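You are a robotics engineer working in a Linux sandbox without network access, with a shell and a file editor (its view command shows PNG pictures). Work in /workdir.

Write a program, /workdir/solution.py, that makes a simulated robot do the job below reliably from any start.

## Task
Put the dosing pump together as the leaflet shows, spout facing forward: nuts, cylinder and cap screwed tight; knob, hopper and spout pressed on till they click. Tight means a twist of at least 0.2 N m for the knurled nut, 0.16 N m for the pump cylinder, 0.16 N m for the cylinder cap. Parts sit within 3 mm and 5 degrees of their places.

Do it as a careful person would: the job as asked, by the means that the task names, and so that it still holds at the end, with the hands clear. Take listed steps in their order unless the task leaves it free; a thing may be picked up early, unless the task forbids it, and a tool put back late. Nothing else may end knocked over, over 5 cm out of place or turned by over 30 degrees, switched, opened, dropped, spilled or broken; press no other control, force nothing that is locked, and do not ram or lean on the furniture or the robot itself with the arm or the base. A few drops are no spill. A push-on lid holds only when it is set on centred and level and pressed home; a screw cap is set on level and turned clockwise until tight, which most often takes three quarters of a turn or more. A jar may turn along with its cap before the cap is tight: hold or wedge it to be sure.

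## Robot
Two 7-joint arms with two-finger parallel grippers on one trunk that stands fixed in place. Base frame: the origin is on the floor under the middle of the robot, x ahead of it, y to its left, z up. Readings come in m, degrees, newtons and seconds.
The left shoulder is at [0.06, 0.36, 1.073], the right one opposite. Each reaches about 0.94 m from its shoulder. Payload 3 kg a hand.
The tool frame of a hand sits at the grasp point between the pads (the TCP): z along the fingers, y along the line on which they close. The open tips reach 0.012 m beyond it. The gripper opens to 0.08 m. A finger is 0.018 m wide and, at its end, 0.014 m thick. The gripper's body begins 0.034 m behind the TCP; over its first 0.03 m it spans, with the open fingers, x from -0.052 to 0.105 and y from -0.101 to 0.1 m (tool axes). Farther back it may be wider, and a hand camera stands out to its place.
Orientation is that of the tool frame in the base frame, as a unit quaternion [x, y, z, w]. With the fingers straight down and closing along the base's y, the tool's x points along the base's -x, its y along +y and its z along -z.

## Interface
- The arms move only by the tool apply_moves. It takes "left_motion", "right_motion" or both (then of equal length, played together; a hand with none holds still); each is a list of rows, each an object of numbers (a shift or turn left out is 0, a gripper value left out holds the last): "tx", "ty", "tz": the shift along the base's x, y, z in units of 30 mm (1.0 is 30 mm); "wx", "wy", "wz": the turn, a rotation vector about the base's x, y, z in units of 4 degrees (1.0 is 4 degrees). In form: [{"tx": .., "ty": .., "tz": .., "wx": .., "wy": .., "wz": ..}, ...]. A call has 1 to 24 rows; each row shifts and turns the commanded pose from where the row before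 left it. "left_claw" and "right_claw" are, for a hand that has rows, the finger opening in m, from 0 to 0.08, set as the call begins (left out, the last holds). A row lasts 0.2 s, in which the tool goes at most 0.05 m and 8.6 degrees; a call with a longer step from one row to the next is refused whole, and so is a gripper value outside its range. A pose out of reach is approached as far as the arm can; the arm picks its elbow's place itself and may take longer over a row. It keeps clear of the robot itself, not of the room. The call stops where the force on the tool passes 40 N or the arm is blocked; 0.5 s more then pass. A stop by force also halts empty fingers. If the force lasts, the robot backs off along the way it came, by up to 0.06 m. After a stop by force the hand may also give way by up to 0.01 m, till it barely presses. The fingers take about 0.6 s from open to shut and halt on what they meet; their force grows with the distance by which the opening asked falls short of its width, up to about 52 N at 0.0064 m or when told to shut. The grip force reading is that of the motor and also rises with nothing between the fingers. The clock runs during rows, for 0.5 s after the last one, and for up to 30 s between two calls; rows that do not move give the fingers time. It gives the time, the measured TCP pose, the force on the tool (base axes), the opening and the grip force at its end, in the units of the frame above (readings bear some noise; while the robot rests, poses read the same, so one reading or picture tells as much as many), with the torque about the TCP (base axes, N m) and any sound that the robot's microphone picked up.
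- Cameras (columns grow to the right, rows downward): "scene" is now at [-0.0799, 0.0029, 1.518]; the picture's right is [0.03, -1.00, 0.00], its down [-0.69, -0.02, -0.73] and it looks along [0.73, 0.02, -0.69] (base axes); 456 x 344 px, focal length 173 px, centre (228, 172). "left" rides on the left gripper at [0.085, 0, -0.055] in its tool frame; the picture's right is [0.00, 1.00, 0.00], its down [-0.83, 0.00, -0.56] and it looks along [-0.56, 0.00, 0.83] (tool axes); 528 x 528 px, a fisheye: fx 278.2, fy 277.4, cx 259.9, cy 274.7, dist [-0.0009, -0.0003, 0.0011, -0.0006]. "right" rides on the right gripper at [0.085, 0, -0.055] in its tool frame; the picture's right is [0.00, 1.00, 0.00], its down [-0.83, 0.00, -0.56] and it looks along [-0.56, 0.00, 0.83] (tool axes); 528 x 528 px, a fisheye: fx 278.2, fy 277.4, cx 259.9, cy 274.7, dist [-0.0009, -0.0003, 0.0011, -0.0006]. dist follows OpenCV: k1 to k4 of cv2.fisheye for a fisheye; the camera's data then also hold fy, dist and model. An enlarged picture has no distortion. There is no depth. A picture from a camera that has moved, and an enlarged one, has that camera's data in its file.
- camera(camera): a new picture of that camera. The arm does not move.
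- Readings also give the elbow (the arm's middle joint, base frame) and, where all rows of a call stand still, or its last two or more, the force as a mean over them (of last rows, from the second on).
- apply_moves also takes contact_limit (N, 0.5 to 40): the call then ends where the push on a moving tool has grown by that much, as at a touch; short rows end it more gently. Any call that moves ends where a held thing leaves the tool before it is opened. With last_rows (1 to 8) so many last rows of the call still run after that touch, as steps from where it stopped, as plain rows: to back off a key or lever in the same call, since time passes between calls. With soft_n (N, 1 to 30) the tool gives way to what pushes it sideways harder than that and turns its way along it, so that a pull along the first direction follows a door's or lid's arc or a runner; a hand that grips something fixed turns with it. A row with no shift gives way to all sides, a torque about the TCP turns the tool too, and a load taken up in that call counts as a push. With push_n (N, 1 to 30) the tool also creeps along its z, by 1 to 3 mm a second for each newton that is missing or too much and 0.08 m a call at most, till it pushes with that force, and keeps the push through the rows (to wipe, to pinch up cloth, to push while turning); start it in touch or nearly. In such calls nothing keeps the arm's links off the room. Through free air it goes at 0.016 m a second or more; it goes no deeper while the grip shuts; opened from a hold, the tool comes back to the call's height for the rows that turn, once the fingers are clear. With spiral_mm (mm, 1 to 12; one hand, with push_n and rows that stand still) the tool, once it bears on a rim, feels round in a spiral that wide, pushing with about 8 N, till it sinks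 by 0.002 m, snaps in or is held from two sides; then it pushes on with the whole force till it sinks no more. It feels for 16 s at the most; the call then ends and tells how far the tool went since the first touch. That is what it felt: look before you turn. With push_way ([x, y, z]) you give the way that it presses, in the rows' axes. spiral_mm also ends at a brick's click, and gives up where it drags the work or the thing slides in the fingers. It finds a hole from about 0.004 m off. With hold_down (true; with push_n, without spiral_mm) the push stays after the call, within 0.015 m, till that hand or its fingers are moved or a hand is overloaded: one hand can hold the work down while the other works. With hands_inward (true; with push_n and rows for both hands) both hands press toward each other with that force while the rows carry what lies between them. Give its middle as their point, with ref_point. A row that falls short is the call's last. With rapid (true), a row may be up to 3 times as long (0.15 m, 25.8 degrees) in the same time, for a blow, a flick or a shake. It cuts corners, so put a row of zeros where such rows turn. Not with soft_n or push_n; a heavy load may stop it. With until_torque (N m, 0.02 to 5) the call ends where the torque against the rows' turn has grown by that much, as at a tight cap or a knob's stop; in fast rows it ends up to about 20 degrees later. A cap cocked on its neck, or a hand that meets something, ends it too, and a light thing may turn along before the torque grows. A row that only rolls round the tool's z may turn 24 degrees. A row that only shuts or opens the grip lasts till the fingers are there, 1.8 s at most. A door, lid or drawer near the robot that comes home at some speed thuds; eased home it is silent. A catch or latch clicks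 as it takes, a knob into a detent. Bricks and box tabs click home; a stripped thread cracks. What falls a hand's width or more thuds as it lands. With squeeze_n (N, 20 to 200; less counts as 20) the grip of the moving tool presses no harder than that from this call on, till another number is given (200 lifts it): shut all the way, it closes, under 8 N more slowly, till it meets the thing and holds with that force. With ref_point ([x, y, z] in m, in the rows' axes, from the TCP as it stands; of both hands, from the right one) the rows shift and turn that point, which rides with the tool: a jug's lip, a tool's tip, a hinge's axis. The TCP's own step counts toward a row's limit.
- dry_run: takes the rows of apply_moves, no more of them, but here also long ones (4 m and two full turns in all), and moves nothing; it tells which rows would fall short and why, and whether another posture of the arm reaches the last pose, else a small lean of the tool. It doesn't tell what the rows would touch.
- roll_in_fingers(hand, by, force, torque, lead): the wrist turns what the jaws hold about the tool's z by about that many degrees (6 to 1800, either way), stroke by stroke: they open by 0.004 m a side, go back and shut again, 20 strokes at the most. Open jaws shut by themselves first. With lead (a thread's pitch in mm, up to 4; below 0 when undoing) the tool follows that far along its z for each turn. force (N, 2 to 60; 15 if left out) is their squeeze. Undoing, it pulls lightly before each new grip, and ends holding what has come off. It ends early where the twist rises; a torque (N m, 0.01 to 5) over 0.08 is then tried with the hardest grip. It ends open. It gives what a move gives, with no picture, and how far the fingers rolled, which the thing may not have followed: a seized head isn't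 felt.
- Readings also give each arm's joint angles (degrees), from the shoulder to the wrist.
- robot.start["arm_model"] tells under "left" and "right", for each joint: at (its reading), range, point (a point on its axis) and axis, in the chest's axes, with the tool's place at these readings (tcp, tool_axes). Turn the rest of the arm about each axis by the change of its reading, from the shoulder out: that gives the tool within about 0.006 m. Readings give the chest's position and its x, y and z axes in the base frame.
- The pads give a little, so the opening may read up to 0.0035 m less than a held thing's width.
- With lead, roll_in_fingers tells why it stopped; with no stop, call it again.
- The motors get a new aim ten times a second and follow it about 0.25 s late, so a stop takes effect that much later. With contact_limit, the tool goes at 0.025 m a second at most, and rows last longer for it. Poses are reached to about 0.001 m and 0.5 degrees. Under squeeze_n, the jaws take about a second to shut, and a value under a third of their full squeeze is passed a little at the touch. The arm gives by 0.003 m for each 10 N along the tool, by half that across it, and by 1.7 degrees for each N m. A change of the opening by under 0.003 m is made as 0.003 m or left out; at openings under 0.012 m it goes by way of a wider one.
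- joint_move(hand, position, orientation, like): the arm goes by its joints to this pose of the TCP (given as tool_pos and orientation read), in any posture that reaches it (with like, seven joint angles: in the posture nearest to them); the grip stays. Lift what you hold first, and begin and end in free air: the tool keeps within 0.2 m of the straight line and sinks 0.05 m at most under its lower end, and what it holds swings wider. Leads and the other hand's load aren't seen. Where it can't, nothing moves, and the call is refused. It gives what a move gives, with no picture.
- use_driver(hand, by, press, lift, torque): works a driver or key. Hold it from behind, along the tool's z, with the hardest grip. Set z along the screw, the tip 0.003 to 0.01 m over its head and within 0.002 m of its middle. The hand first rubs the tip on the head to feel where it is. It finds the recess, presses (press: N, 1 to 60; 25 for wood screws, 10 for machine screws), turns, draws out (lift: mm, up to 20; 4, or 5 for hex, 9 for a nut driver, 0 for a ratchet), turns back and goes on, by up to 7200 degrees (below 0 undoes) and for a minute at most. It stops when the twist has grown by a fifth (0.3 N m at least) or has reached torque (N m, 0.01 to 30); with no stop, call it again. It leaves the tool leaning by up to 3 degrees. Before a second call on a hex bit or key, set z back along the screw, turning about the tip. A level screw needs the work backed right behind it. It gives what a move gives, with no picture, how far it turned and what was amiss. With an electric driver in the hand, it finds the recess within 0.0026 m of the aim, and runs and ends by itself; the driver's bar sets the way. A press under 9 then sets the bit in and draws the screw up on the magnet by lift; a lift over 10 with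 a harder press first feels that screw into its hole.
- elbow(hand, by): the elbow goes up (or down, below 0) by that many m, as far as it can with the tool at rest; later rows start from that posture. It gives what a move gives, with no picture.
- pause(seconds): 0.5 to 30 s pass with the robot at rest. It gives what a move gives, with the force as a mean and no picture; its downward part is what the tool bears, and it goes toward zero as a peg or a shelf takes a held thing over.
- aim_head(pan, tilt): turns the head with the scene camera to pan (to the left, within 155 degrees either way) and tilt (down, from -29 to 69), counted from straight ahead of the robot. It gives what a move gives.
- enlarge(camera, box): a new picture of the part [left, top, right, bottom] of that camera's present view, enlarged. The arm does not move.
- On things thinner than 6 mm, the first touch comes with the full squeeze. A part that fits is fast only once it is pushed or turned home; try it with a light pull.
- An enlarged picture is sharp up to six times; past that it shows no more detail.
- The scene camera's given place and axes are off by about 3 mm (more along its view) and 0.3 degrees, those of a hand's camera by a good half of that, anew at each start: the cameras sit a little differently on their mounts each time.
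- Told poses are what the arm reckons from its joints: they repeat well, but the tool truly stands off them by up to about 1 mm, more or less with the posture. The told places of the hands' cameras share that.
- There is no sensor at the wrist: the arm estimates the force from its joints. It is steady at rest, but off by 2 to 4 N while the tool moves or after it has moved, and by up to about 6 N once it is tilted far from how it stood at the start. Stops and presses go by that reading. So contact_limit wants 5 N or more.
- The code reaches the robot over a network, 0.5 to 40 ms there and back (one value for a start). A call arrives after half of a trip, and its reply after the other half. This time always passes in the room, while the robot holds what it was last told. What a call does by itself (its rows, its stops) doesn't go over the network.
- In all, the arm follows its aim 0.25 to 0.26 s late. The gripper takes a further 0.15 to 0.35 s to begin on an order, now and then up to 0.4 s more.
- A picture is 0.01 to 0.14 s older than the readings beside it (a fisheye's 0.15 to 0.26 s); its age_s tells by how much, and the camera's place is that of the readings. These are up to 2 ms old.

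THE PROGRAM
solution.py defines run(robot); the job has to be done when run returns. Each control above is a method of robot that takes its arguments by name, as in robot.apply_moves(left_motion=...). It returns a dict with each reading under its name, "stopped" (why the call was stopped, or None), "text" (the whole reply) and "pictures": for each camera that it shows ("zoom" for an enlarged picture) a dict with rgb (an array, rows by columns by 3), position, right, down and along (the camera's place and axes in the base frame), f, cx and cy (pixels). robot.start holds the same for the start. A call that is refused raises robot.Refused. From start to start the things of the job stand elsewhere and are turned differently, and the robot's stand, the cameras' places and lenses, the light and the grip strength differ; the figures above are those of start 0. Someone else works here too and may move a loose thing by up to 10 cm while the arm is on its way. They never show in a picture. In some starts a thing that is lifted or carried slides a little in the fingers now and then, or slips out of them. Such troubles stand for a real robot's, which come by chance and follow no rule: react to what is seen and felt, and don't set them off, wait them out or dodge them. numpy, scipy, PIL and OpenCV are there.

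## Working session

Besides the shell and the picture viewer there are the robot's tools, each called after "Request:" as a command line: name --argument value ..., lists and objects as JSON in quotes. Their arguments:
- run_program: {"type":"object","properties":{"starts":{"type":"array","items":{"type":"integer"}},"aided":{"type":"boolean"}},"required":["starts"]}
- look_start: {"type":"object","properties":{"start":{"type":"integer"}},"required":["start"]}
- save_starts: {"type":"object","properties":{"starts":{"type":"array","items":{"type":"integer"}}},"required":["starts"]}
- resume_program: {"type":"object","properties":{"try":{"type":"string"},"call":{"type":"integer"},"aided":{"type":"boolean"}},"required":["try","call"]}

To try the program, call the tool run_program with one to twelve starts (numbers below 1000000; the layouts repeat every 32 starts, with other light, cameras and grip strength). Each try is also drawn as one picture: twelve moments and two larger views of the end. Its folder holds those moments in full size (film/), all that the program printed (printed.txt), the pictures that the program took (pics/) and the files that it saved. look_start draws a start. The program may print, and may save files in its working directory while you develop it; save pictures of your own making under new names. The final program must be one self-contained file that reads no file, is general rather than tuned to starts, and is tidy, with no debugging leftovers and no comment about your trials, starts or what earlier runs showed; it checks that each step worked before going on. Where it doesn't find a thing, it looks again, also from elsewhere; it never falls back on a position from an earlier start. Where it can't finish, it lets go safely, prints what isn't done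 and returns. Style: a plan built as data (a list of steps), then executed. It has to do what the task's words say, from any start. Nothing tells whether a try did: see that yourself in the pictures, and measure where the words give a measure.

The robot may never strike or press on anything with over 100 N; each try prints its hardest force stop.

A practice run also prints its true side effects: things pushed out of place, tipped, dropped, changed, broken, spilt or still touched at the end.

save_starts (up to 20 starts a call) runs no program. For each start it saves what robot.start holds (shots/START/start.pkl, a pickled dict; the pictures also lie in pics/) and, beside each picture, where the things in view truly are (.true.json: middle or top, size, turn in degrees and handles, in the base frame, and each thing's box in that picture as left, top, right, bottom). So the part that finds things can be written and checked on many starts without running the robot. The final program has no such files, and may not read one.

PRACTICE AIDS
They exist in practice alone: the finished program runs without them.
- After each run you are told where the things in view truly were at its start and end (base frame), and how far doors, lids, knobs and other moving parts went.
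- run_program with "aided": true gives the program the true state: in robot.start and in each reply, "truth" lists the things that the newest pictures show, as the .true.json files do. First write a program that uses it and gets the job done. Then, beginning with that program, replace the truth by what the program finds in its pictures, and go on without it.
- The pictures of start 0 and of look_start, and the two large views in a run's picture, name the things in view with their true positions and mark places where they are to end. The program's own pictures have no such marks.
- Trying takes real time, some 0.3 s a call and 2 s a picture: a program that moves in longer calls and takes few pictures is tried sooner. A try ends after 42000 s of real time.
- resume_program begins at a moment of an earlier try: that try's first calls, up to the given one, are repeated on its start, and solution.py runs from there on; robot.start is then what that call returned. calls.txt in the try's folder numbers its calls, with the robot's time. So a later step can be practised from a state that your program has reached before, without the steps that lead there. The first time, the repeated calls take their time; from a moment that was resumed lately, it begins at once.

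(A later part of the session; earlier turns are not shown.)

```bash
cd /workdir && cat dev/p1_vision.py
```

```text
"""Assembles the dosing pump: the plan is the list PLAN at the end, run() works through it."""
from dataclasses import dataclass
from functools import partial

import cv2
import numpy as np
from scipy.spatial.transform import Rotation

MM = 1e-3
TABLE = 0.740
TRAY = TABLE + 5 * MM
UP = np.array([0.0, 0.0, 1.0])


# ---------------------------------------------------------------- frames

def frame(position=(0, 0, 0), rotation=None):
    pose = np.eye(4)
    pose[:3, 3] = position
    if rotation is not None:
        pose[:3, :3] = rotation
    return pose


def turn(axis, degrees):
    return Rotation.from_euler(axis, degrees, degrees=True).as_matrix()


def upright(position, yaw=0.0):
    return frame(position, turn("z", yaw))


def twist(step):
    """The pose made by a shift (m) and a rotation vector (degrees)."""
    return frame(step[:3], cv2.Rodrigues(np.radians(np.asarray(step[3:], float)))[0])


def moved(pose, points):
    return np.asarray(points, float) @ pose[:3, :3].T + pose[:3, 3]


def inverse(pose):
    return frame(-pose[:3, :3].T @ pose[:3, 3], pose[:3, :3].T)


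def place_of(pose):
    return pose[:3, 3].copy()


def yaw_of(pose):
    return float(np.degrees(np.arctan2(pose[1, 0], pose[0, 0])))


def tilt_of(pose):
    return float(np.degrees(np.arccos(np.clip(pose[2, 2], -1, 1))))


def wrapped(degrees, period=360.0):
    return (degrees + period / 2) % period - period / 2


def apart(a, b):
    """The level distance of two points."""
    return float(np.hypot(a[0] - b[0], a[1] - b[1]))


def circle(count):
    angles = (np.arange(count) + 0.5) * 2 * np.pi / count
    return np.stack([np.cos(angles), np.sin(angles), 0 * angles], 1)


# ---------------------------------------------------------------- pictures

class Picture:
    """A camera picture, scaled so that the table top is white, and where it was taken from."""

    def __init__(self, data, pose=None, white=(185.0, 175.0, 165.0)):
        u, _, vt = np.linalg.svd(np.array([data["right"], data["down"], data["along"]]).T)
        self.pose = frame(data["position"], u @ vt) if pose is None else pose
        self.focal = np.array([data["f"], data.get("fy", data["f"])])
        self.centre = np.array([data["cx"], data["cy"]]) - 0.5
        self.dist = data.get("dist") if data.get("model") == "fisheye" else None
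        rgb = np.asarray(data["rgb"], np.float32) / np.float32(white)
        self.rgb = cv2.GaussianBlur(rgb, (0, 0), 0.7)

    @property
    def eye(self):
        return self.pose[:3, 3]

    def project(self, points, pose=None):
        pose = self.pose if pose is None else pose
        local = (points - pose[:3, 3]) @ pose[:3, :3]
        if self.dist is None:
            scale = 1 / np.maximum(local[..., 2], 1e-4)
        else:
            radius = np.hypot(local[..., 0], local[..., 1]) + 1e-12
            angle = np.arctan2(radius, local[..., 2])
            scale = angle * np.polyval([*self.dist[::-1], 1], angle ** 2) / radius
        return self.centre + self.focal * local[..., :2] * scale[..., None]

    def shows(self, pixels, border=3):
        size = np.array(self.rgb.shape[1::-1])
        inside = ((pixels > border) & (pixels < size - 1 - border)).all(-1)
        if self.dist is not None:
            inside &= np.linalg.norm((pixels - self.centre) / self.focal, axis=-1) < 1.0
        return inside

    def sample(self, pixels):
        pixels = np.clip(pixels, -10, 2000).astype(np.float32)
        return cv2.remap(self.rgb, pixels[..., 0], pixels[..., 1], cv2.INTER_LINEAR,
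                         borderMode=cv2.BORDER_REPLICATE)

    def plan(self, xs, ys, height):
        """The level plane at this height seen from above (rows along x), and where it shows."""
        grid = np.stack(np.broadcast_arrays(xs[:, None], ys[None, :], height), -1)
        pixels = self.project(grid)
        return self.sample(pixels), self.shows(pixels)


# Hue and its tolerance (degrees), then the ranges of saturation and of value.
COLOURS = {
    "teal": (192, 16, (0.09, 0.7), (0.25, 0.95)),
    "navy": (229, 18, (0.14, 0.4), (0.2, 0.85)),
    "white": (0, 999, (0.0, 0.1), (0.95, 2.0)),
    "grey": (0, 999, (0.0, 0.12), (0.6, 2.0)),
    "table": (0, 999, (0.0, 0.07), (0.75, 1.3)),
    "slate": (0, 999, (0.0, 0.1), (0.0, 0.85)),
    "black": (0, 999, (0.0, 1.0), (0.0, 0.36)),
    "red": (-3, 11, (0.28, 1.0), (0.3, 2.0)),
    "scarlet": (8, 9, (0.45, 1.0), (0.5, 2.0)),
    "orange": (24, 9, (0.22, 1.0), (0.4, 2.0)),
    "brass": (40, 9, (0.15, 1.0), (0.5, 2.0)),
    "green": (137, 18, (0.25, 1.0), (0.08, 1.3)),
    "blue": (218, 12, (0.42, 1.0), (0.3, 2.0)),
}


def likeness(rgb, colours):
    """How well pixels agree with a named colour, or with one of several ("brass or white"), from 0 to 1."""
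    hsv = cv2.cvtColor(np.ascontiguousarray(rgb, np.float32), cv2.COLOR_RGB2HSV)
    misfits = []
    for colour in colours.split(" or "):
        hue, tolerance, saturations, values = COLOURS[colour]
        misfits.append((wrapped(hsv[..., 0] - hue) / tolerance) ** 4
                       + ((hsv[..., 1] - np.clip(hsv[..., 1], *saturations)) / 0.04) ** 2
                       + ((hsv[..., 2] - np.clip(hsv[..., 2], *values)) / 0.1) ** 2)
    return np.exp(-0.5 * np.min(misfits, 0)).astype(np.float32)


# ---------------------------------------------------------------- shapes (sizes in mm)
# edges(eye) gives points on the edges that face the eye and the way each edge runs there;
# contains(points) tells which points lie inside, so that one shape can hide another.

class Lathe:
    """A turned solid; its profile of (radius, height) runs from below round the outside."""

    def __init__(self, profile, at=(0, 0, 0), rotation=None):
        self.profile = np.array(profile, float) * MM
        self.pose = frame(np.array(at) * MM, rotation)
        self.back = inverse(self.pose)
        run = np.diff(self.profile, axis=0)
        self.lengths = np.linalg.norm(run, axis=1)
        self.normals = run[:, ::-1] * [1, -1] / self.lengths[:, None]
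        self.cell = 0.2 * MM
        corners = np.round(self.profile / self.cell).astype(np.int32)
        mask = np.zeros(corners.max(0)[::-1] + 4, np.uint8)
        cv2.fillPoly(mask, [corners], 1)
        self.mask = cv2.erode(mask, np.ones((3, 3), np.uint8)) > 0

    def contains(self, points):
        local = moved(self.back, points)
        row = np.round(local[..., 2] / self.cell).astype(int)
        column = np.round(np.hypot(local[..., 0], local[..., 1]) / self.cell).astype(int)
        rows, columns = self.mask.shape
        return (row > 0) & self.mask[np.clip(row, 0, rows - 1), np.minimum(column, columns - 1)]

    def edges(self, eye):
        eye = moved(self.back, eye)
        ring = circle(48)
        points, ways = [np.zeros((0, 3))], [np.zeros((0, 3))]
        facing = [n[0] * (ring @ eye - r) + n[1] * (eye[2] - z) > 0
                  for n, (r, z) in zip(self.normals, self.profile)]
        for i in range(1, len(self.profile) - 1):
            before, after = self.normals[i - 1], self.normals[i]
            if before[0] * after[1] - before[1] * after[0] < 0:
                continue
            seen = facing[i - 1] | facing[i]
            points.append(ring[seen] * self.profile[i, 0] + UP * self.profile[i, 1])
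            ways.append(np.cross(UP, ring[seen]))
        for n, start, end, length in zip(self.normals, self.profile, self.profile[1:], self.lengths):
            if n[0] < 0.05:
                continue
            cosine = (start[0] - n[1] * (eye[2] - start[1]) / n[0]) / (np.hypot(*eye[:2]) + 1e-9)
            if abs(cosine) >= 1:
                continue
            count = int(np.ceil(length / (2.5 * MM)))
            along = start + (end - start) * ((np.arange(count) + 0.5) / count)[:, None]
            for side in (-1, 1):
                angle = np.arctan2(eye[1], eye[0]) + side * np.arccos(cosine)
                axes = np.array([[np.cos(angle), np.sin(angle), 0], UP])
                points.append(along @ axes)
                ways.append(np.tile((end - start) @ axes / length, (count, 1)))
        return moved(self.pose, np.vstack(points)), np.vstack(ways) @ self.pose[:3, :3].T


class Ball:
    """A polished ball: its edges are its outline and the line along which it mirrors the horizon."""

    def __init__(self, radius):
        self.radius = radius * MM

    def contains(self, points):
        return np.linalg.norm(points - UP * self.radius, axis=-1) < 0.95 * self.radius

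    def edges(self, eye):
        sight = eye - UP * self.radius
        share, sight = self.radius / np.linalg.norm(sight), sight / np.linalg.norm(sight)
        rim = share * sight + circle(32)[:, :2] @ np.linalg.svd(sight[None])[2][1:] * np.sqrt(1 - share ** 2)
        horizon = sight + circle(32) - 0.1 * UP
        loops = [rim, horizon / np.linalg.norm(horizon, axis=1, keepdims=True)]
        ways = np.vstack([np.roll(loop, 1, 0) - np.roll(loop, -1, 0) for loop in loops])
        return (UP + np.vstack(loops)) * self.radius, ways / np.linalg.norm(ways, axis=1, keepdims=True)


class Slab:
    """A box, or with no height a painted patch; of a box only the outline counts as edges."""

    def __init__(self, size, at=(0, 0, 0)):
        self.size, self.at = np.array(size) * MM, np.array(at) * MM

    def contains(self, points):
        return (np.abs(points - self.at - UP * self.size[2] / 2) < self.size / 2 - 0.3 * MM).all(-1)

    def edges(self, eye):
        points, ways = [], []
        for out, way in ((0, 1), (1, 0)):
            count = int(self.size[way] / (4 * MM))
            for side in (-1, 1):
                line = np.zeros((count, 3))
                line[:, way] = ((np.arange(count) + 0.5) / count - 0.5) * (self.size[way] - 2 * MM)
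                line[:, out] = side * self.size[out] / 2
                if side * (eye - self.at)[out] < self.size[out] / 2 + 2 * MM:
                    line[:, 2] = self.size[2]
                points.append(line + self.at)
                ways.append(np.tile(np.eye(3)[way], (count, 1)))
        return np.vstack(points), np.vstack(ways)


class Rim:
    """The mouth of a hole, or a painted circle, in a level face."""

    def __init__(self, diameter, at):
        self.radius, self.at = diameter * MM / 2, np.array(at) * MM

    def contains(self, points):
        return np.zeros(points.shape[:-1], bool)

    def edges(self, eye):
        ring = circle(int(np.clip(self.radius * 2 * np.pi / (2 * MM), 20, 40)))
        return self.at + ring * self.radius, np.cross(UP, ring)


class Lines:
    """Straight marks, each given by its two ends."""

    def __init__(self, ends):
        self.ends = np.array(ends, float) * MM

    def contains(self, points):
        return np.zeros(points.shape[:-1], bool)

    def edges(self, eye):
        start, run = self.ends[:, None, 0], self.ends[:, None, 1] - self.ends[:, None, 0]
        points = start + run * np.linspace(0.1, 0.9, 8)[None, :, None]
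        ways = np.broadcast_to(run / np.linalg.norm(run, axis=-1, keepdims=True), points.shape)
        return points.reshape(-1, 3), ways.reshape(-1, 3)


class Placed:
    """A shape, or a whole model, at a pose."""

    def __init__(self, shape, pose):
        self.shape, self.pose, self.back = shape, pose, inverse(pose)

    def contains(self, points):
        return self.shape.contains(moved(self.back, points))

    def edges(self, eye):
        points, ways = self.shape.edges(moved(self.back, eye))
        return moved(self.pose, points), ways @ self.pose[:3, :3].T


def dots(colour, radius, at):
    return colour, (circle(12) * radius + at) * MM


def stripes(colour, length, offsets, height):
    xs = np.linspace(-length / 2, length / 2, 15)
    return colour, np.array([(x, y, height) for x in xs for y in offsets]) * MM


def border(colour, x, y, height):
    shares = np.linspace(-1, 1, 12)
    return colour, np.array([point for a in shares for b in (-1, 1)
                             for point in ((a * x, b * y, height), (b * x, a * y, height))]) * MM


@dataclass(eq=False)
class Model:
    """How a kind of part looks. Its origin is the middle of its foot; sizes are in m."""
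    shapes: list
    paint: list          # colours and points that bear them
    face: float          # height of the level face by which it is first found
    height: float
    breadth: float       # how far it reaches from its x axis
    length: float = 0.0  # of a flat part, along its x
    period: float = 0.0  # the turn after which it looks the same; 0 if it is round

    def box(self, pose, margin):
        """The corners of a box round it."""
        x, y = max(self.length / 2, self.breadth) + margin, self.breadth + margin
        return moved(pose, [(a, b, c) for a in (-x, x) for b in (-y, y) for c in (0, self.height)])

    def edges(self, eye):
        found = [shape.edges(eye) for shape in self.shapes]
        return np.vstack([f[0] for f in found]), np.vstack([f[1] for f in found])

    def contains(self, points):
        inside = np.zeros(points.shape[:-1], bool)
        near = (points[..., 2] > 0) & (points[..., 2] < self.height) & (np.abs(points[..., 1]) < self.breadth)
        near &= np.abs(points[..., 0]) < max(self.length / 2, self.breadth)
        if near.any():
            inside[near] = np.any([shape.contains(points[near]) for shape in self.shapes], 0)
        return inside


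STUD, PORT = 93, 55


def plate(height, rims, paint, period):
    holes = [Rim(diameter, (x, 0, height)) for x, diameter in rims + [(-STUD, 9.2), (STUD, 9.2)]]
    return Model([Slab((216, 48, height))] + holes, paint, height * MM, height * MM, 24 * MM, 216 * MM, period)


def turned(profile, paint, face, *marks):
    radius, height = np.max(profile, 0) * MM
    return Model([Lathe(profile), *marks], paint, face * MM, height, radius)


STUD_PROFILE = [(0, 0), (4, 0), (4, 64), (3, 65), (0, 65)]
POCKETS = [(-PORT, 24.6), (0, 11.6), (PORT, 24.6)]
MODELS = {
    "tray": Model([Slab((284, 244, 11))], [border("navy", 134, 115, 11), border("table", 156, 136, 11)],
                  11 * MM, 11 * MM, 122 * MM, 284 * MM, 180),
    "stand": Model([Slab((240, 120, 14))] + [Slab((42, 22, 0), (u, -43.5, 14)) for u in (-PORT, PORT)]
                   + [Lathe(STUD_PROFILE, (u, 0, 14)) for u in (-STUD, STUD)],
                   [stripes("teal", 220, (-20, 20, 50), 14), dots("green", 9, (-PORT, -44, 14)),
                    dots("orange", 9, (PORT, -44, 14))], 14 * MM, 79 * MM, 60 * MM, 240 * MM, 360),
    "block": plate(30, POCKETS, [stripes("white", 200, (-18, 18), 30)], 180),
    "gasket": plate(3, POCKETS, [stripes("scarlet", 200, (-18, 18), 3)], 180),
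    "cover": plate(20, [(-PORT, 36), (-PORT, 18.2), (-PORT, 16.4), (0, 24.4), (PORT, 32), (PORT, 14.2), (PORT, 12.4)],
                   [stripes("grey", 200, (-21, 21), 20), dots("green", 14, (-PORT, 0, 20)),
                    dots("orange", 12, (PORT, 0, 20))], 360),
    "seat": turned([(0, 0), (10.5, 0), (12, 1.5), (11.8, 23.8), (9.7, 24), (8.5, 22.8), (8.5, 6), (0, 6)],
                   [dots("blue", 10.5, (0, 0, 24))], 24),
    "ball": Model([Ball(8)], [dots("grey", 3, (0, 0, 16)), dots("navy", 11.5, (0, 0, 6))], 11 * MM, 16 * MM, 8 * MM),
    "nut": turned([(0, 0), (9, 0), (9, 5), (12.3, 5), (13.7, 6.5), (13.7, 16.5), (12.3, 18), (4.3, 18), (4.3, 1), (0, 1)],
                  [dots("brass or white", 9, (0, 0, 18))], 18),
    "cylinder": turned([(0, 10), (17, 10), (16.8, 75.8), (14.4, 76), (12.9, 74.5), (12.9, 14), (0, 14)],
                       [dots("black", 6, (0, 0, 76)), dots("grey", 15.5, (0, 0, 76))], 76,
                       *[Rim(34.2, (0, 0, z)) for z in range(25, 60, 8)]),
    "piston": turned([(0, 0), (11.5, 0), (12.5, 1), (12.5, 16), (5, 16), (4.8, 91.8), (3.5, 92), (3.5, 99), (2.5, 100),
                      (0, 100)], [dots("white", 9, (0, 0, 16))], 16),
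    "cap": turned([(0, 0), (20.8, 0), (20.7, 15.9), (5.6, 16), (5.6, 1), (0, 1)],
                  [dots("black or slate", 13, (0, 0, 16)), dots("black", 2.5, (0, 0, 16))], 16),
    "knob": turned([(0, 0), (13, 0), (13, 18), (9, 22), (0, 22)],
                   [dots("red", 6, (0, 0, 22)), dots("red", 13.2, (0, 0, 13))], 20),
    "hopper": turned([(0, 10), (11, 10), (11, 34), (28, 60), (28, 92), (26, 92), (26, 61), (0, 35)],
                     [dots("green", 18, (0, 0, 92))], 92),
    "spout": Model([Lathe([(0, 10), (10, 10), (10, 42), (8, 44), (0, 44)]),
                    Lathe([(3.1, 10), (3.1, 39)], (0, 0, 34.3), turn("x", 90))],
                   [dots("orange", 5, (0, 0, 44)), dots("orange", 1, (0, 0, 44))], 43 * MM, 44 * MM, 10 * MM, 0, 360),
}
# The ends of the pins that a nut, the cap and the knob go over; their origin is the tip.
PINS = {
    "stud": Placed(Lathe([(0, 0), (4, 0), (4, 11), (3, 12), (0, 12)]), frame(-12 * MM * UP)),
    "rod": Placed(Lathe([(0, 0), (4.8, 0), (4.8, 19.8), (3.5, 20), (3.5, 27), (2.5, 28), (0, 28)]), frame(-28 * MM * UP)),
}


def fingertips(width):
    """The outlines of the two pads as the hand's camera sees them, in the tool's frame."""
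    outline = [((8.95, -5.4), (8.95, 9.6)), ((1, 9.6), (8.95, 9.6)), ((1, -5.4), (8.95, -5.4))]
    marks = [[(9, side * (width / 2 / MM + y), z) for y, z in ends] for side in (-1, 1) for ends in outline]
    return Model([Lines(marks)], [], 0.0, 0.0, 0.0)


# ---------------------------------------------------------------- finding and measuring

SIGHT_STEPS = np.r_[1:12:1.0, 12:40:2.0, 40:150:4.0] * MM


@dataclass
class Sighting:
    pose: np.ndarray
    support: float   # share of the model's edges that the picture bears out
    colour: float    # how well its colours agree

    @property
    def score(self):
        return self.support * min(1.0, self.colour / 0.75)


def in_sight(picture, model, pose, points, hidden):
    """Which of the model's points the picture shows, with neither the model nor anything else before them."""
    shown = picture.shows(picture.project(moved(pose, points)))
    sight = moved(inverse(pose), picture.eye) - points[shown]
    sight /= np.linalg.norm(sight, axis=1, keepdims=True)
    rays = points[shown, None] + sight[:, None] * SIGHT_STEPS[None, :, None]
    blocked = model.contains(rays)
    if hidden is not None:
        blocked |= hidden(moved(pose, rays))
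    shown[shown] = ~blocked.any(1)
    return shown


def outline(picture, model, pose, hidden):
    """The points of the model's edges that the picture shows, and the way each edge runs there."""
    points, ways = model.edges(moved(inverse(pose), picture.eye))
    shown = in_sight(picture, model, pose, points, hidden)
    return points[shown], ways[shown]


def edges_in(picture, pose, points, ways):
    """The pixels of edge points, the edges' normals there and the pixels per m."""
    pixels = picture.project(moved(pose, points))
    runs = picture.project(moved(pose, points + 0.1 * MM * ways)) - pixels
    normals = runs[:, ::-1] * [1, -1] / (np.linalg.norm(runs, axis=1, keepdims=True) + 1e-9)
    return pixels, normals, picture.focal[0] / np.linalg.norm(moved(pose, points) - picture.eye, axis=1)


def contrast_across(picture, pixels, normals, offsets):
    """How fast the colour changes across each edge point, at each offset (pixels) from it."""
    line = pixels[:, None] + normals[:, None] * offsets[None, :, None]
    aside = (normals[:, ::-1] * [1, -1])[:, None]
    colours = sum(picture.sample(line + step * aside) for step in (-1.2, 0, 1.2)) / 3
    return np.linalg.norm(np.gradient(colours, offsets, axis=1), axis=-1)


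def best_shift(picture, pixels, normals, reach):
    """The shift of the whole outline (pixels) that lays it on the most contrast."""
    step = max(1.0, reach / 14)
    steps = np.arange(-np.ceil(reach / step), np.ceil(reach / step) + 1) * step
    shifts = np.stack(np.meshgrid(steps, steps), -1).reshape(-1, 2)
    lines = pixels[None] + shifts[:, None]
    gap = normals * max(1.0, 0.7 * step)
    contrast = np.linalg.norm(picture.sample(lines + gap) - picture.sample(lines - gap), axis=-1)
    return shifts[np.argmax((contrast / (contrast + 0.15)).mean(1))]


def match_edges(picture, pose, points, ways, reach, slide):
    """For each edge point of a model, the nearest clear edge in the picture."""
    pixels, normals, scale = edges_in(picture, pose, points, ways)
    if slide:
        pixels = pixels + best_shift(picture, pixels, normals, slide * np.median(scale))
    window = max(2.0, reach * np.median(scale))
    offsets = np.arange(-np.ceil(window) - 1, np.ceil(window) + 1.1, 0.5)
    contrast = contrast_across(picture, pixels, normals, offsets)
    left, middle, right = contrast[:, :-2], contrast[:, 1:-1], contrast[:, 2:]
    peaks = np.where((middle >= left) & (middle > right), middle, 0)
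    best = np.argmax(peaks * np.exp(-(offsets[1:-1] / window) ** 2), 1)
    left, middle, right, peak = (a[np.arange(len(best)), best] for a in (left, middle, right, peaks))
    found = offsets[best + 1] + 0.25 * (right - left) / np.maximum(2 * middle - left - right, 1e-6) * (peak > 0)
    weight = np.clip((peak - 0.015) / 0.05, 0, 1)
    return pixels + normals * found[:, None], normals, scale, weight


def colour_agreement(picture, model, pose, hidden):
    marks = []
    for colour, points in model.paint:
        points = points[in_sight(picture, model, pose, points, hidden)]
        if len(points) >= 3:
            marks.append(likeness(picture.sample(picture.project(moved(pose, points))[None]), colour).mean())
    return float(np.mean(marks) + np.min(marks)) / 2 if marks else 0.0


def standing(model):
    """How far a part that stands level may be from its guess: shifts (m) and turns (degrees)."""
    return np.array([10 * MM, 10 * MM, (0.3 if model.length else 0.03) * MM, 0.02, 0.02, 5 if model.period else 1e-3])


def fit(picture, model, guess, spread=None, slide=3 * MM, hidden=None):
    """Moves the guess till the model's edges lie on the picture's; spread tells how far it may be off."""
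    spread = standing(model) if spread is None else np.asarray(spread, float)
    values = np.zeros(6)
    for index, reach in enumerate(np.array([1.5, 1.5, 1.0, 0.6, 0.4]) * MM):
        pose = guess @ twist(values * spread)
        if index < 2:
            points, ways = outline(picture, model, pose, hidden)
            if len(points) < 12:
                return Sighting(guess, 0.0, 0.0)
        pixels, normals, scale, weight = match_edges(picture, pose, points, ways, reach, slide if index == 0 else 0)
        grain = np.maximum(0.3 * MM, 0.6 / scale)

        def misses(trial):
            return ((picture.project(moved(guess @ twist(trial * spread), points)) - pixels) * normals).sum(1) / scale

        miss, trust = misses(values), weight
        slopes = np.stack([misses(values + step) - miss for step in 1e-3 * np.eye(6)], 1) / 1e-3
        for _ in range(4):
            weighted = slopes.T * trust / grain ** 2
            values = values - np.linalg.solve(weighted @ slopes + np.eye(6), weighted @ miss + values)
            miss = misses(values)
            trust = weight / (1 + (miss / np.maximum(0.4 * reach, 0.6 * grain)) ** 2) ** 2
    pose = guess @ twist(values * spread)
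    support = float((weight * np.exp(-0.5 * (miss / grain) ** 2)).mean())
    return Sighting(pose, support, colour_agreement(picture, model, pose, hidden))


def guesses(picture, model, area, foot, yaws, count):
    """The likeliest upright poses within area (x and y ranges), by the model's top face in a plan view."""
    cell = 2.5 * MM if model.length else 1.0 * MM
    half = int((1.1 * np.hypot(model.length / 2, model.breadth) + 6 * MM) / cell)
    xs, ys = (np.arange(low - half * cell, high + (half + 1) * cell, cell) for low, high in area)
    plan, shown = picture.plan(xs, ys, foot + model.face)
    plan = cv2.GaussianBlur(plan, (0, 0), 0.7)
    gx, gy = np.gradient(plan, axis=(0, 1))
    xx, yy, xy = (gx * gx).sum(-1), (gy * gy).sum(-1), (gx * gy).sum(-1)
    fields = [(xx - yy) / (xx + yy + 0.003), 2 * xy / (xx + yy + 0.003)]
    fields += [likeness(plan, colour) for colour, _ in model.paint]
    fields = [np.float32(f * shown) for f in fields]
    points, ways = model.edges(UP * 10)
    level = (np.abs(points[:, 2] - model.face) < 3.5 * MM) & (np.abs(ways[:, 2]) < 0.1)
    points, ways = points[level], ways[level]

    def matched(values, spots, weights):
        kernel = np.zeros((2 * half + 1, 2 * half + 1), np.float32)
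        np.add.at(kernel, tuple((np.round(spots[:, :2] / cell).astype(int) + half).T), weights / len(spots))
        return cv2.filter2D(values, -1, kernel)[half:-half, half:-half]

    scores = []
    for yaw in yaws:
        rotation = turn("z", yaw)
        double = 2 * (np.arctan2(ways[:, 1], ways[:, 0]) + np.radians(yaw + 90))
        spots = points @ rotation.T
        outline = matched(fields[0], spots, np.cos(double)) + matched(fields[1], spots, np.sin(double))
        colours = [matched(f, marks @ rotation.T, 1.0) for f, (_, marks) in zip(fields[2:], model.paint)]
        scores.append(np.maximum(outline, 0) * (0.05 + np.mean(colours, 0) + np.min(colours, 0)) / 2)
    best, which = np.max(scores, 0), np.argmax(scores, 0)
    found = []
    for _ in range(count):
        i, j = np.unravel_index(np.argmax(best), best.shape)
        if best[i, j] < 0.03:
            break
        found.append(upright((xs[i + half], ys[j + half], foot), yaws[which[i, j]]))
        cv2.circle(best, (int(j), int(i)), int(min(model.breadth, 25 * MM) / cell), 0, -1)
    return found


def best_turn(picture, model, place, yaws, hidden):
    """The upright pose at this place whose outline lies on the most contrast."""
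    def merit(pose):
        pixels, normals, _ = edges_in(picture, pose, *outline(picture, model, pose, hidden))
        if not len(pixels):
            return -np.inf
        contrast = contrast_across(picture, pixels, normals, np.arange(-2.0, 2.1)).max(1)
        return (contrast / (contrast + 0.03) - 0.5).sum()

    return max((upright(place, yaw) for yaw in yaws), key=merit)


def detect(picture, model, area, floor, yaws=None, count=3, hidden=None):
    """The sightings of a model that stands upright within area, on the height floor(place)."""
    if yaws is None:
        yaws = np.arange(0, model.period or 1, 4.0)
    found = []
    for guess in guesses(picture, model, area, floor(np.mean(area, 1)), yaws if model.length else yaws[:1], count):
        guess[2, 3] = floor(place_of(guess))
        seen = fit(picture, model, guess, hidden=hidden)
        if model.period and not model.length and seen.score > 0.15:
            seen = fit(picture, model, best_turn(picture, model, place_of(seen.pose), yaws, hidden), hidden=hidden)
        found.append(seen)
    return found
```

```bash
cd /workdir && cat dev/p2_arm.py
```

```text
# ---------------------------------------------------------------- the arms

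DOWN = np.diag([-1.0, 1.0, -1.0])
ROW_KEYS = ("tx", "ty", "tz", "wx", "wy", "wz")
LEAFLET_LINE = 0.92  # the leaflet stands behind this x
HOPELESS = 20.0      # drawbacks from which on a pose is not used


class Setback(Exception):
    """Something went wrong that another attempt may mend."""


def pointing(yaw, lean=0.0):
    """The tool's rotation with the fingers down, leaning by lean toward the bearing yaw."""
    return turn("z", yaw) @ turn("y", -lean) @ DOWN


def heading(poses):
    return np.degrees(np.arctan2(-poses[..., 0, 1], poses[..., 1, 1]))


def lean_of(pose):
    forward, _, upward = turn("z", -heading(pose)) @ pose[:3, 2]
    return float(np.degrees(np.arctan2(forward, -upward)))


def raised(pose, height):
    return frame(UP * height) @ pose


def difference(start, end):
    """The shift (m) and the rotation vector (degrees), in base axes, from one pose to another."""
    return end[:3, 3] - start[:3, 3], np.degrees(Rotation.from_matrix(end[:3, :3] @ start[:3, :3].T).as_rotvec())


def carried(poses, points):
    """The points as each of several poses carries them."""
    return np.einsum("nij,pj->npi", poses[:, :3, :3], points) + poses[:, None, :3, 3]


def lattice(xs, ys, zs):
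    return np.stack(np.meshgrid(xs, ys, zs), -1).reshape(-1, 3) * MM


def finger_points(width):
    inner = width / 2 / MM
    return np.vstack([lattice((-9, 0, 9), np.outer((-1, 1), (inner, inner + 14 + 0.3 * (12 - z))), z)
                      for z in (12, -3, -18, -33)])


BODY_POINTS = np.vstack([lattice((-21, -10, 0, 10, 21), np.linspace(-101, 101, 21), -34),
                         lattice((-21, 21), np.linspace(-101, 101, 21), -75),
                         lattice((-53, -40, -28), (-16, 0, 16), (-44, -80)),
                         lattice((35, 50, 68, 86, 105), (-15, 0, 15), (-40, -80))])


def beside_and_above(points, posts):
    """How far points are from the sides, and over the tops, of upright posts (rows of x, y, radius, top)."""
    offsets = points[..., None, :] - posts[:, [0, 1, 3]]
    return np.hypot(offsets[..., 0], offsets[..., 1]) - posts[:, 2], offsets[..., 2]


def gaps(points, posts):
    """How far each set of points keeps from the posts."""
    beside, above = beside_and_above(points, posts)
    apart_both_ways = (beside > 0) & (above > 0)
    return np.where(apart_both_ways, np.hypot(beside, above), np.maximum(beside, above)).min((-1, -2), initial=1.0)


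def lack(value, wanted, unit):
    """A cost that grows with how far a value falls short of what is wanted."""
    return (np.maximum(wanted - value, 0) / unit) ** 2


def strain(roll):
    """The cost of a wrist that is turned this far from the middle of its range."""
    return lack(-np.abs(wrapped(roll)), -125, 6)


class Hand:
    """One arm with its gripper and camera; obstacles() gives the posts that it has to keep clear of."""

    def __init__(self, robot, side, obstacles):
        self.robot, self.side, self.obstacles = robot, side, obstacles
        self.sign = 1 if side == "left" else -1
        self.shoulder = np.array([0.06, 0.36 * self.sign, 1.073])
        self.clicked = False
        self.read(robot.start)
        self.aim = self.pose.copy()
        self.lens = Picture(robot.start["pictures"][side])
        self.camera = inverse(self.pose) @ self.lens.pose
        self.white = np.ones(3)
        self.load = None

    def read(self, reply):
        rotation = Rotation.from_quat(reply[f"{self.side}_orientation"]).as_matrix()
        self.pose = frame(reply[f"{self.side}_tool_pos"], rotation)
        self.force = np.array(reply[f"{self.side}_force"])
        self.width = reply[f"{self.side}_width"]
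        self.wrist = self.sign * (reply[f"{self.side}_joint angles"][6] + 45)
        self.clicked |= "snap" in str(reply.get("heard"))
        return reply

    # ---- what the arm can do

    def easy_yaw(self, places):
        """The tool's yaw that leaves the wrist in the middle of its range."""
        offsets = places - self.shoulder
        return np.degrees(np.arctan2(offsets[..., 1], offsets[..., 0])) - 45 * self.sign

    def roll(self, poses):
        return wrapped(heading(poses) - self.easy_yaw(poses[..., :3, 3]))

    def reach_to_spare(self, poses):
        along = poses[..., :3, 2]
        flange = poses[..., :3, 3] - 0.207 * along - self.shoulder
        return 0.719 - np.hypot((flange * along).sum(-1), np.linalg.norm(np.cross(flange, along), axis=-1) - 0.088)

    def drawbacks(self, poses, width, posts, watched=None):
        """For each tool pose a cost: for a stretched arm, a wrung wrist, a tight spot and a blocked view."""
        posts = posts[np.linalg.norm(posts[:, :2] - poses[:, :2, 3].mean(0), axis=1) < 0.2]
        body = carried(poses, BODY_POINTS)
        reach = np.minimum(self.reach_to_spare(poses), self.reach_to_spare(raised(poses, 0.18)) + 5 * MM)
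        cost = (lack(reach, 16 * MM, 3.3 * MM) + strain(self.roll(poses))
                + lack(gaps(body, posts), 10 * MM, 2.1 * MM)
                + lack(gaps(carried(poses, finger_points(width)), posts), 5 * MM, 1.5 * MM)
                + lack(body[..., 2].min(1), TABLE + 25 * MM, 2.5 * MM)
                + lack(LEAFLET_LINE - body[..., 0].max(1), 0, 25 * MM))
        if watched is not None:
            eyes = (poses @ self.camera)[:, None, :3, 3] + 25 * MM * UP
            cost += 4 * (gaps(eyes + (watched - eyes) * np.linspace(0, 0.7, 12)[:, None], posts) < 3 * MM)
        return cost

    # ---- moving

    def play(self, rows, claw=None, firmly=False, **options):
        """Plays rows and tells whether they were stopped; a stop that wasn't asked for is a setback."""
        may_stop = firmly or any(name in options for name in ("contact_limit", "until_torque", "push_n"))
        if claw is not None:
            options[f"{self.side}_claw"] = float(np.clip(claw, 0, 0.08))
        for first in range(0, len(rows), 24):
            reply = self.read(self.robot.apply_moves(**{f"{self.side}_motion": rows[first:first + 24]}, **options))
            if reply["stopped"]:
                self.aim = self.pose.copy()
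                if not may_stop or "left the tool" in reply["stopped"]:
                    raise Setback(reply["stopped"])
                return True
        return False

    def move(self, *poses, stride=0.035, still=0, **options):
        """Goes through the poses on straight lines."""
        rows = []
        for pose in poses:
            shift, rotation = difference(self.aim, pose)
            count = max(1, int(np.ceil(max(np.linalg.norm(shift) / stride, np.linalg.norm(rotation) / 8.3))))
            rows += [dict(zip(ROW_KEYS, (np.r_[shift / 0.03, rotation / 4] / count).tolist()))] * count
            self.aim = pose.copy()
        return self.play(rows + [{}] * still, **options)

    def rise(self, height, **options):
        return self.move(raised(self.aim, height), **options)

    def spin(self, degrees, **options):
        """Sets the fingers, then turns the upright tool clockwise about itself."""
        count = max(1, int(np.ceil(abs(degrees) / 24)))
        self.aim = frame(place_of(self.aim), turn("z", -degrees) @ self.aim[:3, :3])
        return self.play([{}] + [{"wz": float(-degrees / count / 4)}] * count, **options)

    def resume_aim(self):
        """At rest in free air: takes the measured pose for the commanded one if the two have come apart."""
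        shift, rotation = difference(self.aim, self.pose)
        if np.linalg.norm(shift) > 1.5 * MM or np.linalg.norm(rotation) > 0.9:
            self.aim = self.pose.copy()

    def route(self, goal, count):
        """Poses straight across from the present aim to the goal, at no height, that keep the wrist in range."""
        ends = [np.r_[pose[:2, 3], 0, self.roll(pose), lean_of(pose)] for pose in (self.aim, goal)]
        return np.array([frame(way[:3], pointing(self.easy_yaw(way[:3]) + way[3], way[4]))
                         for way in np.linspace(*ends, count)])

    def travel(self, goal, **options):
        """Goes up as far as need be, across and down to the goal, and comes to rest there."""
        points = [BODY_POINTS, finger_points(max(self.width, options.get("claw", 0)))]
        if self.load:
            points.append(moved(self.load.grip, self.load.part.sole()))
        points = carried(self.route(goal, 24), np.vstack(points))
        beside, above = beside_and_above(points, self.obstacles())
        height = max(self.aim[2, 3], goal[2, 3], TABLE + 50 * MM - points[..., 2].min(),
                     15 * MM - above[beside < 15 * MM].min(initial=1.0))
        first = 0 if height > self.aim[2, 3] + 4 * MM else 1
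        last = 4 if height > goal[2, 3] + 4 * MM else 3
        self.move(*raised(self.route(goal, 4), height)[first:last], goal, still=2, **options)
        self.resume_aim()

    def settle(self, goal, yaw_slack=3.0):
        """Goes to a near pose as exactly as the arm can."""
        self.move(goal, stride=0.015, still=1)
        for _ in range(2):
            shift, rotation = difference(self.pose, goal)
            if np.hypot(*shift[:2]) < 0.45 * MM and abs(shift[2]) < 1.0 * MM and abs(rotation[2]) < yaw_slack:
                break
            self.move(frame(place_of(self.aim) + shift, turn("z", rotation[2]) @ self.aim[:3, :3]), still=1)

    def screw_home(self, torque, pitch):
        """Screws on what is between the fingers; tells whether the twist rose to the torque."""
        reply = self.read(self.robot.roll_in_fingers(hand=self.side, by=900, force=15, torque=torque, lead=pitch))
        self.aim = self.pose.copy()
        return "torque asked for" in (reply["stopped"] or "")

    def close_on(self, width, squeeze):
        self.move(claw=0, still=2, squeeze_n=squeeze)
        if abs(self.width - width) > 2.5 * MM:
            raise Setback(f"the jaws shut to {self.width / MM:.0f} mm instead of {width / MM:.0f} mm")

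    # ---- seeing

    def view(self):
        """The camera's whole view."""
        data = self.robot.camera(camera=self.side)["pictures"][self.side]
        return Picture(data, self.pose @ self.camera, self.white)

    def closeup(self, points):
        """An enlarged picture that takes in these points."""
        pixels = self.lens.project(points, self.pose @ self.camera)
        low, high = pixels.min(0), pixels.max(0)
        half = float(np.clip((high - low).max() / 2, 44, 190))
        middle = np.clip((low + high) / 2, half + 1, 527 - half)
        box = [int(round(v)) for v in (*(middle - half), *(middle + half))]
        data = self.robot.enlarge(camera=self.side, box=box)["pictures"]["zoom"]
        return Picture(data, self.pose @ self.camera, self.white)

    def calibrate(self):
        """Takes the white from the table top, and the camera's seat from where it shows the open fingertips."""
        self.white = np.ones(3)
        view = self.view()
        plan, shown = view.plan(np.arange(0.58, 0.9, 4 * MM), view.eye[1] + np.arange(-0.3, 0.3, 4 * MM), TABLE)
        brightness = plan[shown].sum(1)
        self.white = np.median(plan[shown][brightness > np.median(brightness)], 0)
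        picture = self.closeup(moved(self.pose, lattice(9, (-60, 60), (-10, 15))))
        seen = fit(picture, fingertips(self.width), self.pose, [3 * MM] * 3 + [0.15] * 3, slide=6 * MM)
        if seen.support > 0.5:
            self.camera = inverse(seen.pose) @ picture.pose

    def hides(self, points):
        """Which points lie within the fingers or the palm."""
        x, y, z = np.moveaxis(moved(inverse(self.pose), points), -1, 0)
        depth = np.abs(y) - self.width / 2
        fingers = (np.abs(x) < 0.011) & (z < 0.013) & (depth > -0.0005) & (depth < 0.016 + 0.3 * (0.012 - z))
        return fingers | ((np.abs(x) < 0.023) & (np.abs(y) < 0.103) & (z < -0.033))
```

```bash
cd /workdir && sed -n 1,360p dev/p3_job.py
```

```text
# ---------------------------------------------------------------- the parts and the bench

@dataclass(frozen=True)
class Grip:
    """How a kind of part is held, in mm, N and degrees."""
    height: float        # of the TCP over the part's foot
    width: float         # what the jaws read on it
    opening: float       # on the way to it
    squeeze: float
    leans: tuple
    ways: tuple = (0,)   # the tool's yaws on the part
    shift: float = 0.0   # of the TCP from the part's axis, along the way

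    def holds(self):
        """The tool's poses in the part's frame."""
        return [frame(turn("z", way) @ (self.shift, 0, self.height) * MM, pointing(way, lean) @ turn("z", flip))
                for way in self.ways for lean in self.leans for flip in (0, 180)]


FLAT, LOW, TALL = (0, -10, 10), (0, 10, 20), (0, 10, 20, 30, 40)
GRIPS = {
    "block": Grip(31, 48, 64, 40, FLAT),
    "gasket": Grip(8, 47.4, 64, 20, (0,)),
    "cover": Grip(21, 48, 64, 40, FLAT),
    "hopper": Grip(90, 54.6, 75, 30, TALL),
    "knob": Grip(19, 24.7, 45, 30, LOW),
    "spout": Grip(48.5, 18.5, 38, 40, LOW, (45, 135), 5.5),
    "seat": Grip(25, 23, 45, 30, LOW),
    "piston": Grip(90, 9.3, 35, 30, TALL),
    "cylinder": Grip(70, 33.4, 55, 30, TALL),
    "cap": Grip(20, 41, 60, 30, LOW),
    "nut": Grip(18, 27, 48, 30, LOW),
    "ball": Grip(18.5, 14.6, 35, 20, (0,)),
}
PAIRED = ("seat", "ball", "nut")
RIBS = 12 * MM  # the gasket lies on ribs in its tray


@dataclass(eq=False)
class Part:
    kind: str
    pose: np.ndarray
    fast: bool = False  # it has clicked home

    @property
    def model(self):
        return MODELS[self.kind]

    def spine(self):
        half = max(self.model.length / 2 - self.model.breadth, 0) / MM
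        return lattice(np.linspace(-half, half, 1 + int(half / 10)), 0, 0)

    def sole(self):
        """Points round its foot, in its own frame."""
        return (self.spine()[:, None] + circle(8) * self.model.breadth).reshape(-1, 3)

    def posts(self, base=np.eye(4)):
        """Upright posts that cover it: rows of x, y, radius and top."""
        return [(x, y, self.model.breadth, z + self.model.height) for x, y, z in moved(base @ self.pose, self.spine())]


@dataclass
class Load:
    part: Part
    grip: np.ndarray     # the part's pose in the tool's frame
    turning: np.ndarray  # its turn at its place on the stand


def flat(place):
    return complex(place[0], place[1])


def outside(tray, points):
    """How far points of the table, given as complex numbers, lie outside a tray."""
    local = (points - flat(place_of(tray))) / flat(tray[:, 0])
    return np.maximum(np.abs(local.real) - MODELS["tray"].length / 2, np.abs(local.imag) - MODELS["tray"].breadth)


def best(sightings):
    return max(sightings, key=lambda seen: seen.score, default=Sighting(np.eye(4), 0.0, 0.0))


def around(place, reach):
    return np.array([(place[0] - reach, place[0] + reach), (place[1] - reach, place[1] + reach)])


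def group(shapes):
    """Shapes that are fitted as one; they lie within the room of the finished pump."""
    return Model(shapes, [], 0.0, 0.19, 0.06, 0.24)


def any_of(*tests):
    return lambda points: np.any([test(points) for test in tests], 0)


class Bench:
    """What is known of the things on the table, and how the hands look for them."""

    def __init__(self, robot):
        self.hands = self.left, self.right = Hand(robot, "left", self.posts), Hand(robot, "right", self.posts)
        self.busy = None
        self.stand = None
        self.loose = []
        self.fitted = []  # with their poses in the stand's frame
        self.last_seen = {}
        self.trays = {}
        self.front = 0.57

    def site(self, u, height):
        return self.stand @ frame((u * MM, 0, height * MM))

    def posts(self, without=None):
        posts = [post for part in self.loose if part is not without for post in part.posts()]
        if self.stand is not None:
            posts += [post for part in self.fitted if part is not without for post in part.posts(self.stand)]
            posts += [(x, y, 4 * MM, z) for x, y, z in moved(self.stand, lattice((-STUD, STUD), 0, 79))]
        return np.array(posts).reshape(-1, 4)

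    def assembly(self, without=None):
        return group([MODELS["stand"]] + [Placed(part.model, part.pose) for part in self.fitted if part is not without])

    def floor(self, kind, place):
        if kind == "stand" or not any(outside(tray, flat(place)) < 0 for tray in self.trays.values()):
            return TABLE
        return TRAY + RIBS if kind == "gasket" else TRAY

    # ---- sharing the room

    def use(self, hand):
        """Gives the room over the table to this hand."""
        if self.busy not in (hand, None):
            self.park(self.busy)
        self.busy = hand
        return hand

    @staticmethod
    def park(hand):
        place = np.array([0.5, 0.42 * hand.sign, 1.0])
        hand.travel(frame(place, pointing(hand.easy_yaw(place) + np.clip(hand.roll(hand.aim), -90, 90))))

    def overlook(self, spot):
        """Brings a free hand to where its camera overlooks this spot of the table."""
        hand = self.use(min(self.hands, key=lambda h: apart(h.shoulder, spot) + bool(h.load) - 0.1 * (h is self.busy)))
        way = np.array([spot[0] - 0.04, spot[1]]) - hand.shoulder[:2]
        way *= min(1.0, 0.76 / np.linalg.norm(way))
        hand.travel(frame((*hand.shoulder[:2] + way, 1.01), pointing(0)), claw=0.08)
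        return hand

    def lookouts(self, near):
        """Looks from over this spot first, then from over all the others."""
        others = [(x, y) for x in (0.66, 0.84) for y in (-0.45, -0.2, 0.05, 0.3, 0.55)]
        for spot in [near] + sorted(others, key=lambda spot: apart(spot, near)):
            yield self.overlook(spot), around(spot, 0.17)

    # ---- finding

    def note_tray(self, hand, picture):
        area = around((0.75, picture.eye[1]), 0.18)
        seen = best(detect(picture, MODELS["tray"], area, lambda _: TABLE, np.arange(0, 180, 3.0), 3, hand.hides))
        if seen.score < 0.15:
            raise Setback("no tray is in view")
        self.trays[hand.side] = seen.pose
        return place_of(seen.pose)

    def note_front(self, picture):
        xs = np.arange(0.45, 0.65, 3 * MM)
        plan, shown = picture.plan(xs, picture.eye[1] + np.arange(-0.2, 0.2, 5 * MM), TABLE)
        on_table = (likeness(plan, "table") * shown).mean(1)
        self.front = xs[np.argmax(on_table[4:] - on_table[:-4]) + 2]

    def missing(self, kind):
        known = self.loose + self.fitted + [hand.load.part for hand in self.hands if hand.load]
        return (2 if kind in PAIRED else 1) - sum(part.kind == kind for part in known)

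    def scan(self, hand, kinds, area):
        """Notes the parts of these kinds that stand within the area and aren't known yet."""
        if MODELS[kinds[0]].length:
            views = [(hand.view(), area)]
        else:
            halves = [[(low, (low + high) / 2), ((low + high) / 2, high)] for low, high in area]
            tiles = [np.array([xs, ys]) for xs in halves[0] for ys in halves[1]]
            views = [(hand.closeup(lattice(*(tile + (-0.02, 0.02)) / MM, (TABLE / MM, 840))), tile) for tile in tiles]
        eye = views[0][0].eye
        for kind in kinds:
            sightings = [seen for picture, tile in views for seen in
                         detect(picture, MODELS[kind], tile, partial(self.floor, kind), hidden=hand.hides)]
            for seen in sorted(sightings, key=lambda seen: -seen.score):
                part, posts = Part(kind, seen.pose), self.posts()
                sight_line = np.linspace(moved(part.pose, UP * part.model.face), eye, 60)
                in_the_clear = (gaps(moved(part.pose, part.spine()), posts) > 0.6 * part.model.breadth
                                and gaps(sight_line, posts) > 0)
                if seen.score > 0.3 and in_the_clear and self.missing(kind):
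                    self.loose.append(part)

    def find(self, kind):
        """A loose part of this kind; if none is known, the table is searched."""
        places = self.lookouts(self.last_seen.get(kind, (0.76, 0.35 if MODELS[kind].length else -0.25)))
        while not any(part.kind == kind for part in self.loose):
            hand, area = next(places, (None, None))
            if hand is None:
                raise Setback(f"the {kind} is nowhere to be seen")
            self.scan(hand, [kind], area)
        return next(part for part in self.loose if part.kind == kind)

    def find_stand(self):
        for hand, area in self.lookouts((0.75, 0.06) if self.stand is None else place_of(self.stand)):
            picture = hand.view()
            sightings = [fit(picture, self.assembly(), guess, standing(MODELS["stand"]), 6 * MM, hand.hides)
                         for guess in guesses(picture, MODELS["stand"], area, TABLE, np.arange(0, 360, 4.0), 3)]
            for seen in sightings:
                seen.colour = colour_agreement(picture, MODELS["stand"], seen.pose, hand.hides)
            seen = best(sightings)
            if seen.score > 0.25:
                self.stand = upright((*seen.pose[:2, 3], TABLE), yaw_of(seen.pose))
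                return
        raise Setback("the stand is nowhere to be seen")

    # ---- measuring from close by

    def measure_loose(self, hand, part):
        """Measures a part from over it, and forgets it if it is gone."""
        model, before = part.model, place_of(part.pose)
        picture = hand.closeup(model.box(part.pose, 20 * MM))
        yaws = yaw_of(part.pose) + np.array([0, -4, 4, -8, 8, -12, 12] if model.period else [0])
        seen = best(detect(picture, model, around(before, 20 * MM), lambda _: before[2], yaws, 2, hand.hides))
        self.last_seen[part.kind] = before
        if seen.score < 0.33:
            self.loose.remove(part)
            raise Setback(f"the {part.kind} is not where it was")
        part.pose = upright((*seen.pose[:2, 3], before[2]), yaw_of(seen.pose))
        if apart(before, place_of(part.pose)) > 10 * MM:
            raise Setback(f"the {part.kind} has been moved")

    @staticmethod
    def measure_load(hand):
        """Measures how the part sits in the fingers."""
        model, guess = hand.load.part.model, hand.pose @ hand.load.grip
        picture = hand.closeup(model.box(guess, 10 * MM))
        tilt = max(0.3, model.height / (80 * MM))
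        if model.length:
            spread = (3 * MM, 0.5 * MM, 3 * MM, 0.3, 3, 0.5)
        else:
            spread = (2 * MM, 2 * MM, 0.05 * MM, tilt, tilt, 3 if model.period else 1e-3)
        seen = fit(picture, model, guess, spread, 2 * MM, hand.hides)
        if seen.support < 0.4 or apart(place_of(seen.pose), place_of(guess)) > 2 * MM:
            slid = (5 * MM, 5 * MM, 5 * MM, 6, 6, 5 if model.period else 1e-3)
            seen = max(seen, fit(picture, model, guess, slid, 8 * MM, hand.hides), key=lambda seen: seen.support)
        if seen.support < 0.25:
            raise Setback(f"the {hand.load.part.kind} can't be made out in the fingers")
        hand.load.grip = inverse(hand.pose) @ seen.pose

    def screens(self, hand):
        """What hides the stand from a hand's camera."""
        if not hand.load:
            return hand.hides
        return any_of(hand.hides, Placed(hand.load.part.model, hand.pose @ hand.load.grip).contains)

    def measure_stand(self, hand, points, without=None):
        """Measures the stand, with what is on it, by the edges near these points; gives the picture."""
        picture, hidden = hand.closeup(points), self.screens(hand)
        if without:
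            hidden = any_of(hidden, Placed(without.model, self.stand @ without.pose).contains)
        seen = fit(picture, self.assembly(without), self.stand, (5 * MM, 5 * MM, 0.03 * MM, 0.02, 0.02, 0.7),
                   4 * MM, hidden)
        if seen.support < 0.3:
            raise Setback("the stand is not where it was")
        self.stand = upright((*seen.pose[:2, 3], TABLE), yaw_of(seen.pose))
        return picture

    def measure_fitted(self, hand, part):
        """Where a part sits on the stand, chiefly how high; None if it isn't there."""
        picture = self.measure_stand(hand, part.model.box(self.stand @ part.pose, 18 * MM), without=part)
        hidden = any_of(hand.hides, Placed(self.assembly(part), self.stand).contains)
        spread = (0.5 * MM, 0.5 * MM, 4 * MM, 1, 1, 3 if part.model.period else 1e-3)
        seen = fit(picture, part.model, self.stand @ part.pose, spread, 6 * MM, hidden)
        return inverse(self.stand) @ seen.pose if seen.support > 0.15 else None

    # ---- after a setback

    def recover(self):
        """Frees the working hand, and looks where the stand is now."""
        hand = self.busy
        if hand is None:
            return
        if hand.load and abs(hand.width - GRIPS[hand.load.part.kind].width * MM) > 3 * MM:
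            self.last_seen[hand.load.part.kind] = place_of(hand.pose)
            hand.load = None
        if not hand.load:
            hand.move(claw=hand.width + 12 * MM, still=1)
        hand.move(raised(hand.pose, 30 * MM), contact_limit=20, still=2)
        hand.resume_aim()
        if self.stand is not None and not hand.load:
            self.find_stand()

    def clear_hands(self):
        """Puts back what a hand still holds, and takes the hands away."""
        for hand in self.hands:
            if hand.load:
                goal = hand.load.part.pose @ inverse(hand.load.grip)
                self.use(hand).travel(raised(goal, 30 * MM))
                hand.move(goal, contact_limit=8)
                hand.move(claw=hand.width + 12 * MM, still=1)
                self.loose.append(hand.load.part)
                hand.load = None
                hand.rise(40 * MM)
        self.use(None)


# ---------------------------------------------------------------- steps

class Survey:
    """Calibrates the cameras and finds the trays, the parts and the stand."""

    def __str__(self):
        return "finding the parts"

    def do(self, bench):
        for hand, plates in ((bench.right, False), (bench.left, True)):
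            bench.use(hand).travel(frame((0.72, 0.39 if plates else -0.22, 1.02), pointing(0)), claw=0.08)
            hand.calibrate()
            view = hand.view()
            bench.note_front(view)
            kinds = [kind for kind in GRIPS if bool(MODELS[kind].length) == plates]
            bench.scan(hand, kinds, around(bench.note_tray(hand, view), 0.14))
        bench.find_stand()


class BringNear:
    """Draws the stand by its studs to where the arms can work on it with the tool upright.

    Points of the table are complex numbers here. A stand that is pulled by one stud trails
    behind it like a cart, with TRAIL for its wheelbase."""
    TRAIL = 0.2
    SIDES = np.array([-1, 1])[:, None, None]
    WAYS = np.exp(1j * np.radians(np.arange(0, 360, 15)))[:, None]
    LENGTHS = np.arange(1, 11) * 0.02
    RIM = np.r_[np.add.outer((-60j, 60j), np.linspace(-120, 120, 13)).ravel(),
                np.add.outer((-120, 120), np.linspace(-40j, 40j, 5)).ravel()] * MM

    def __str__(self):
        return "bringing the stand within reach"

    def room(self, bench, centres, axes):
        """How far the stand keeps from the trays and from parts that stand outside them."""
        rim = centres[..., None] + axes[..., None] * self.RIM
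        strays = [post for part in bench.loose if part.pose[2, 3] < TRAY for post in part.posts()]
        return np.min([outside(tray, rim).min(-1) for tray in bench.trays.values()]
                      + [np.abs(rim - flat(post)).min(-1) - post[2] for post in strays], 0)

    @staticmethod
    def awkwardness(bench, cover, centres, axes):
        """The cost of working on the stand there: for reach, for overhang and for turning the cover to fit it."""
        left, right = bench.hands
        studs = np.max([np.abs(centres + u * MM * axes - flat(right.shoulder)) for u in (-STUD, STUD)], 0)
        nearest = centres.real - 120 * MM * np.abs(axes.real) - 60 * MM * np.abs(axes.imag)
        rolls = [np.angle(axis / (centre - flat(left.shoulder)), deg=True) + 45
                 for centre, axis in ((centres, axes), (flat(place_of(cover)), flat(cover[:, 0])))]
        return (lack(-studs, -0.775, 5 * MM) + lack(-np.abs(centres - flat(left.shoulder)), -0.77, 5 * MM)
```

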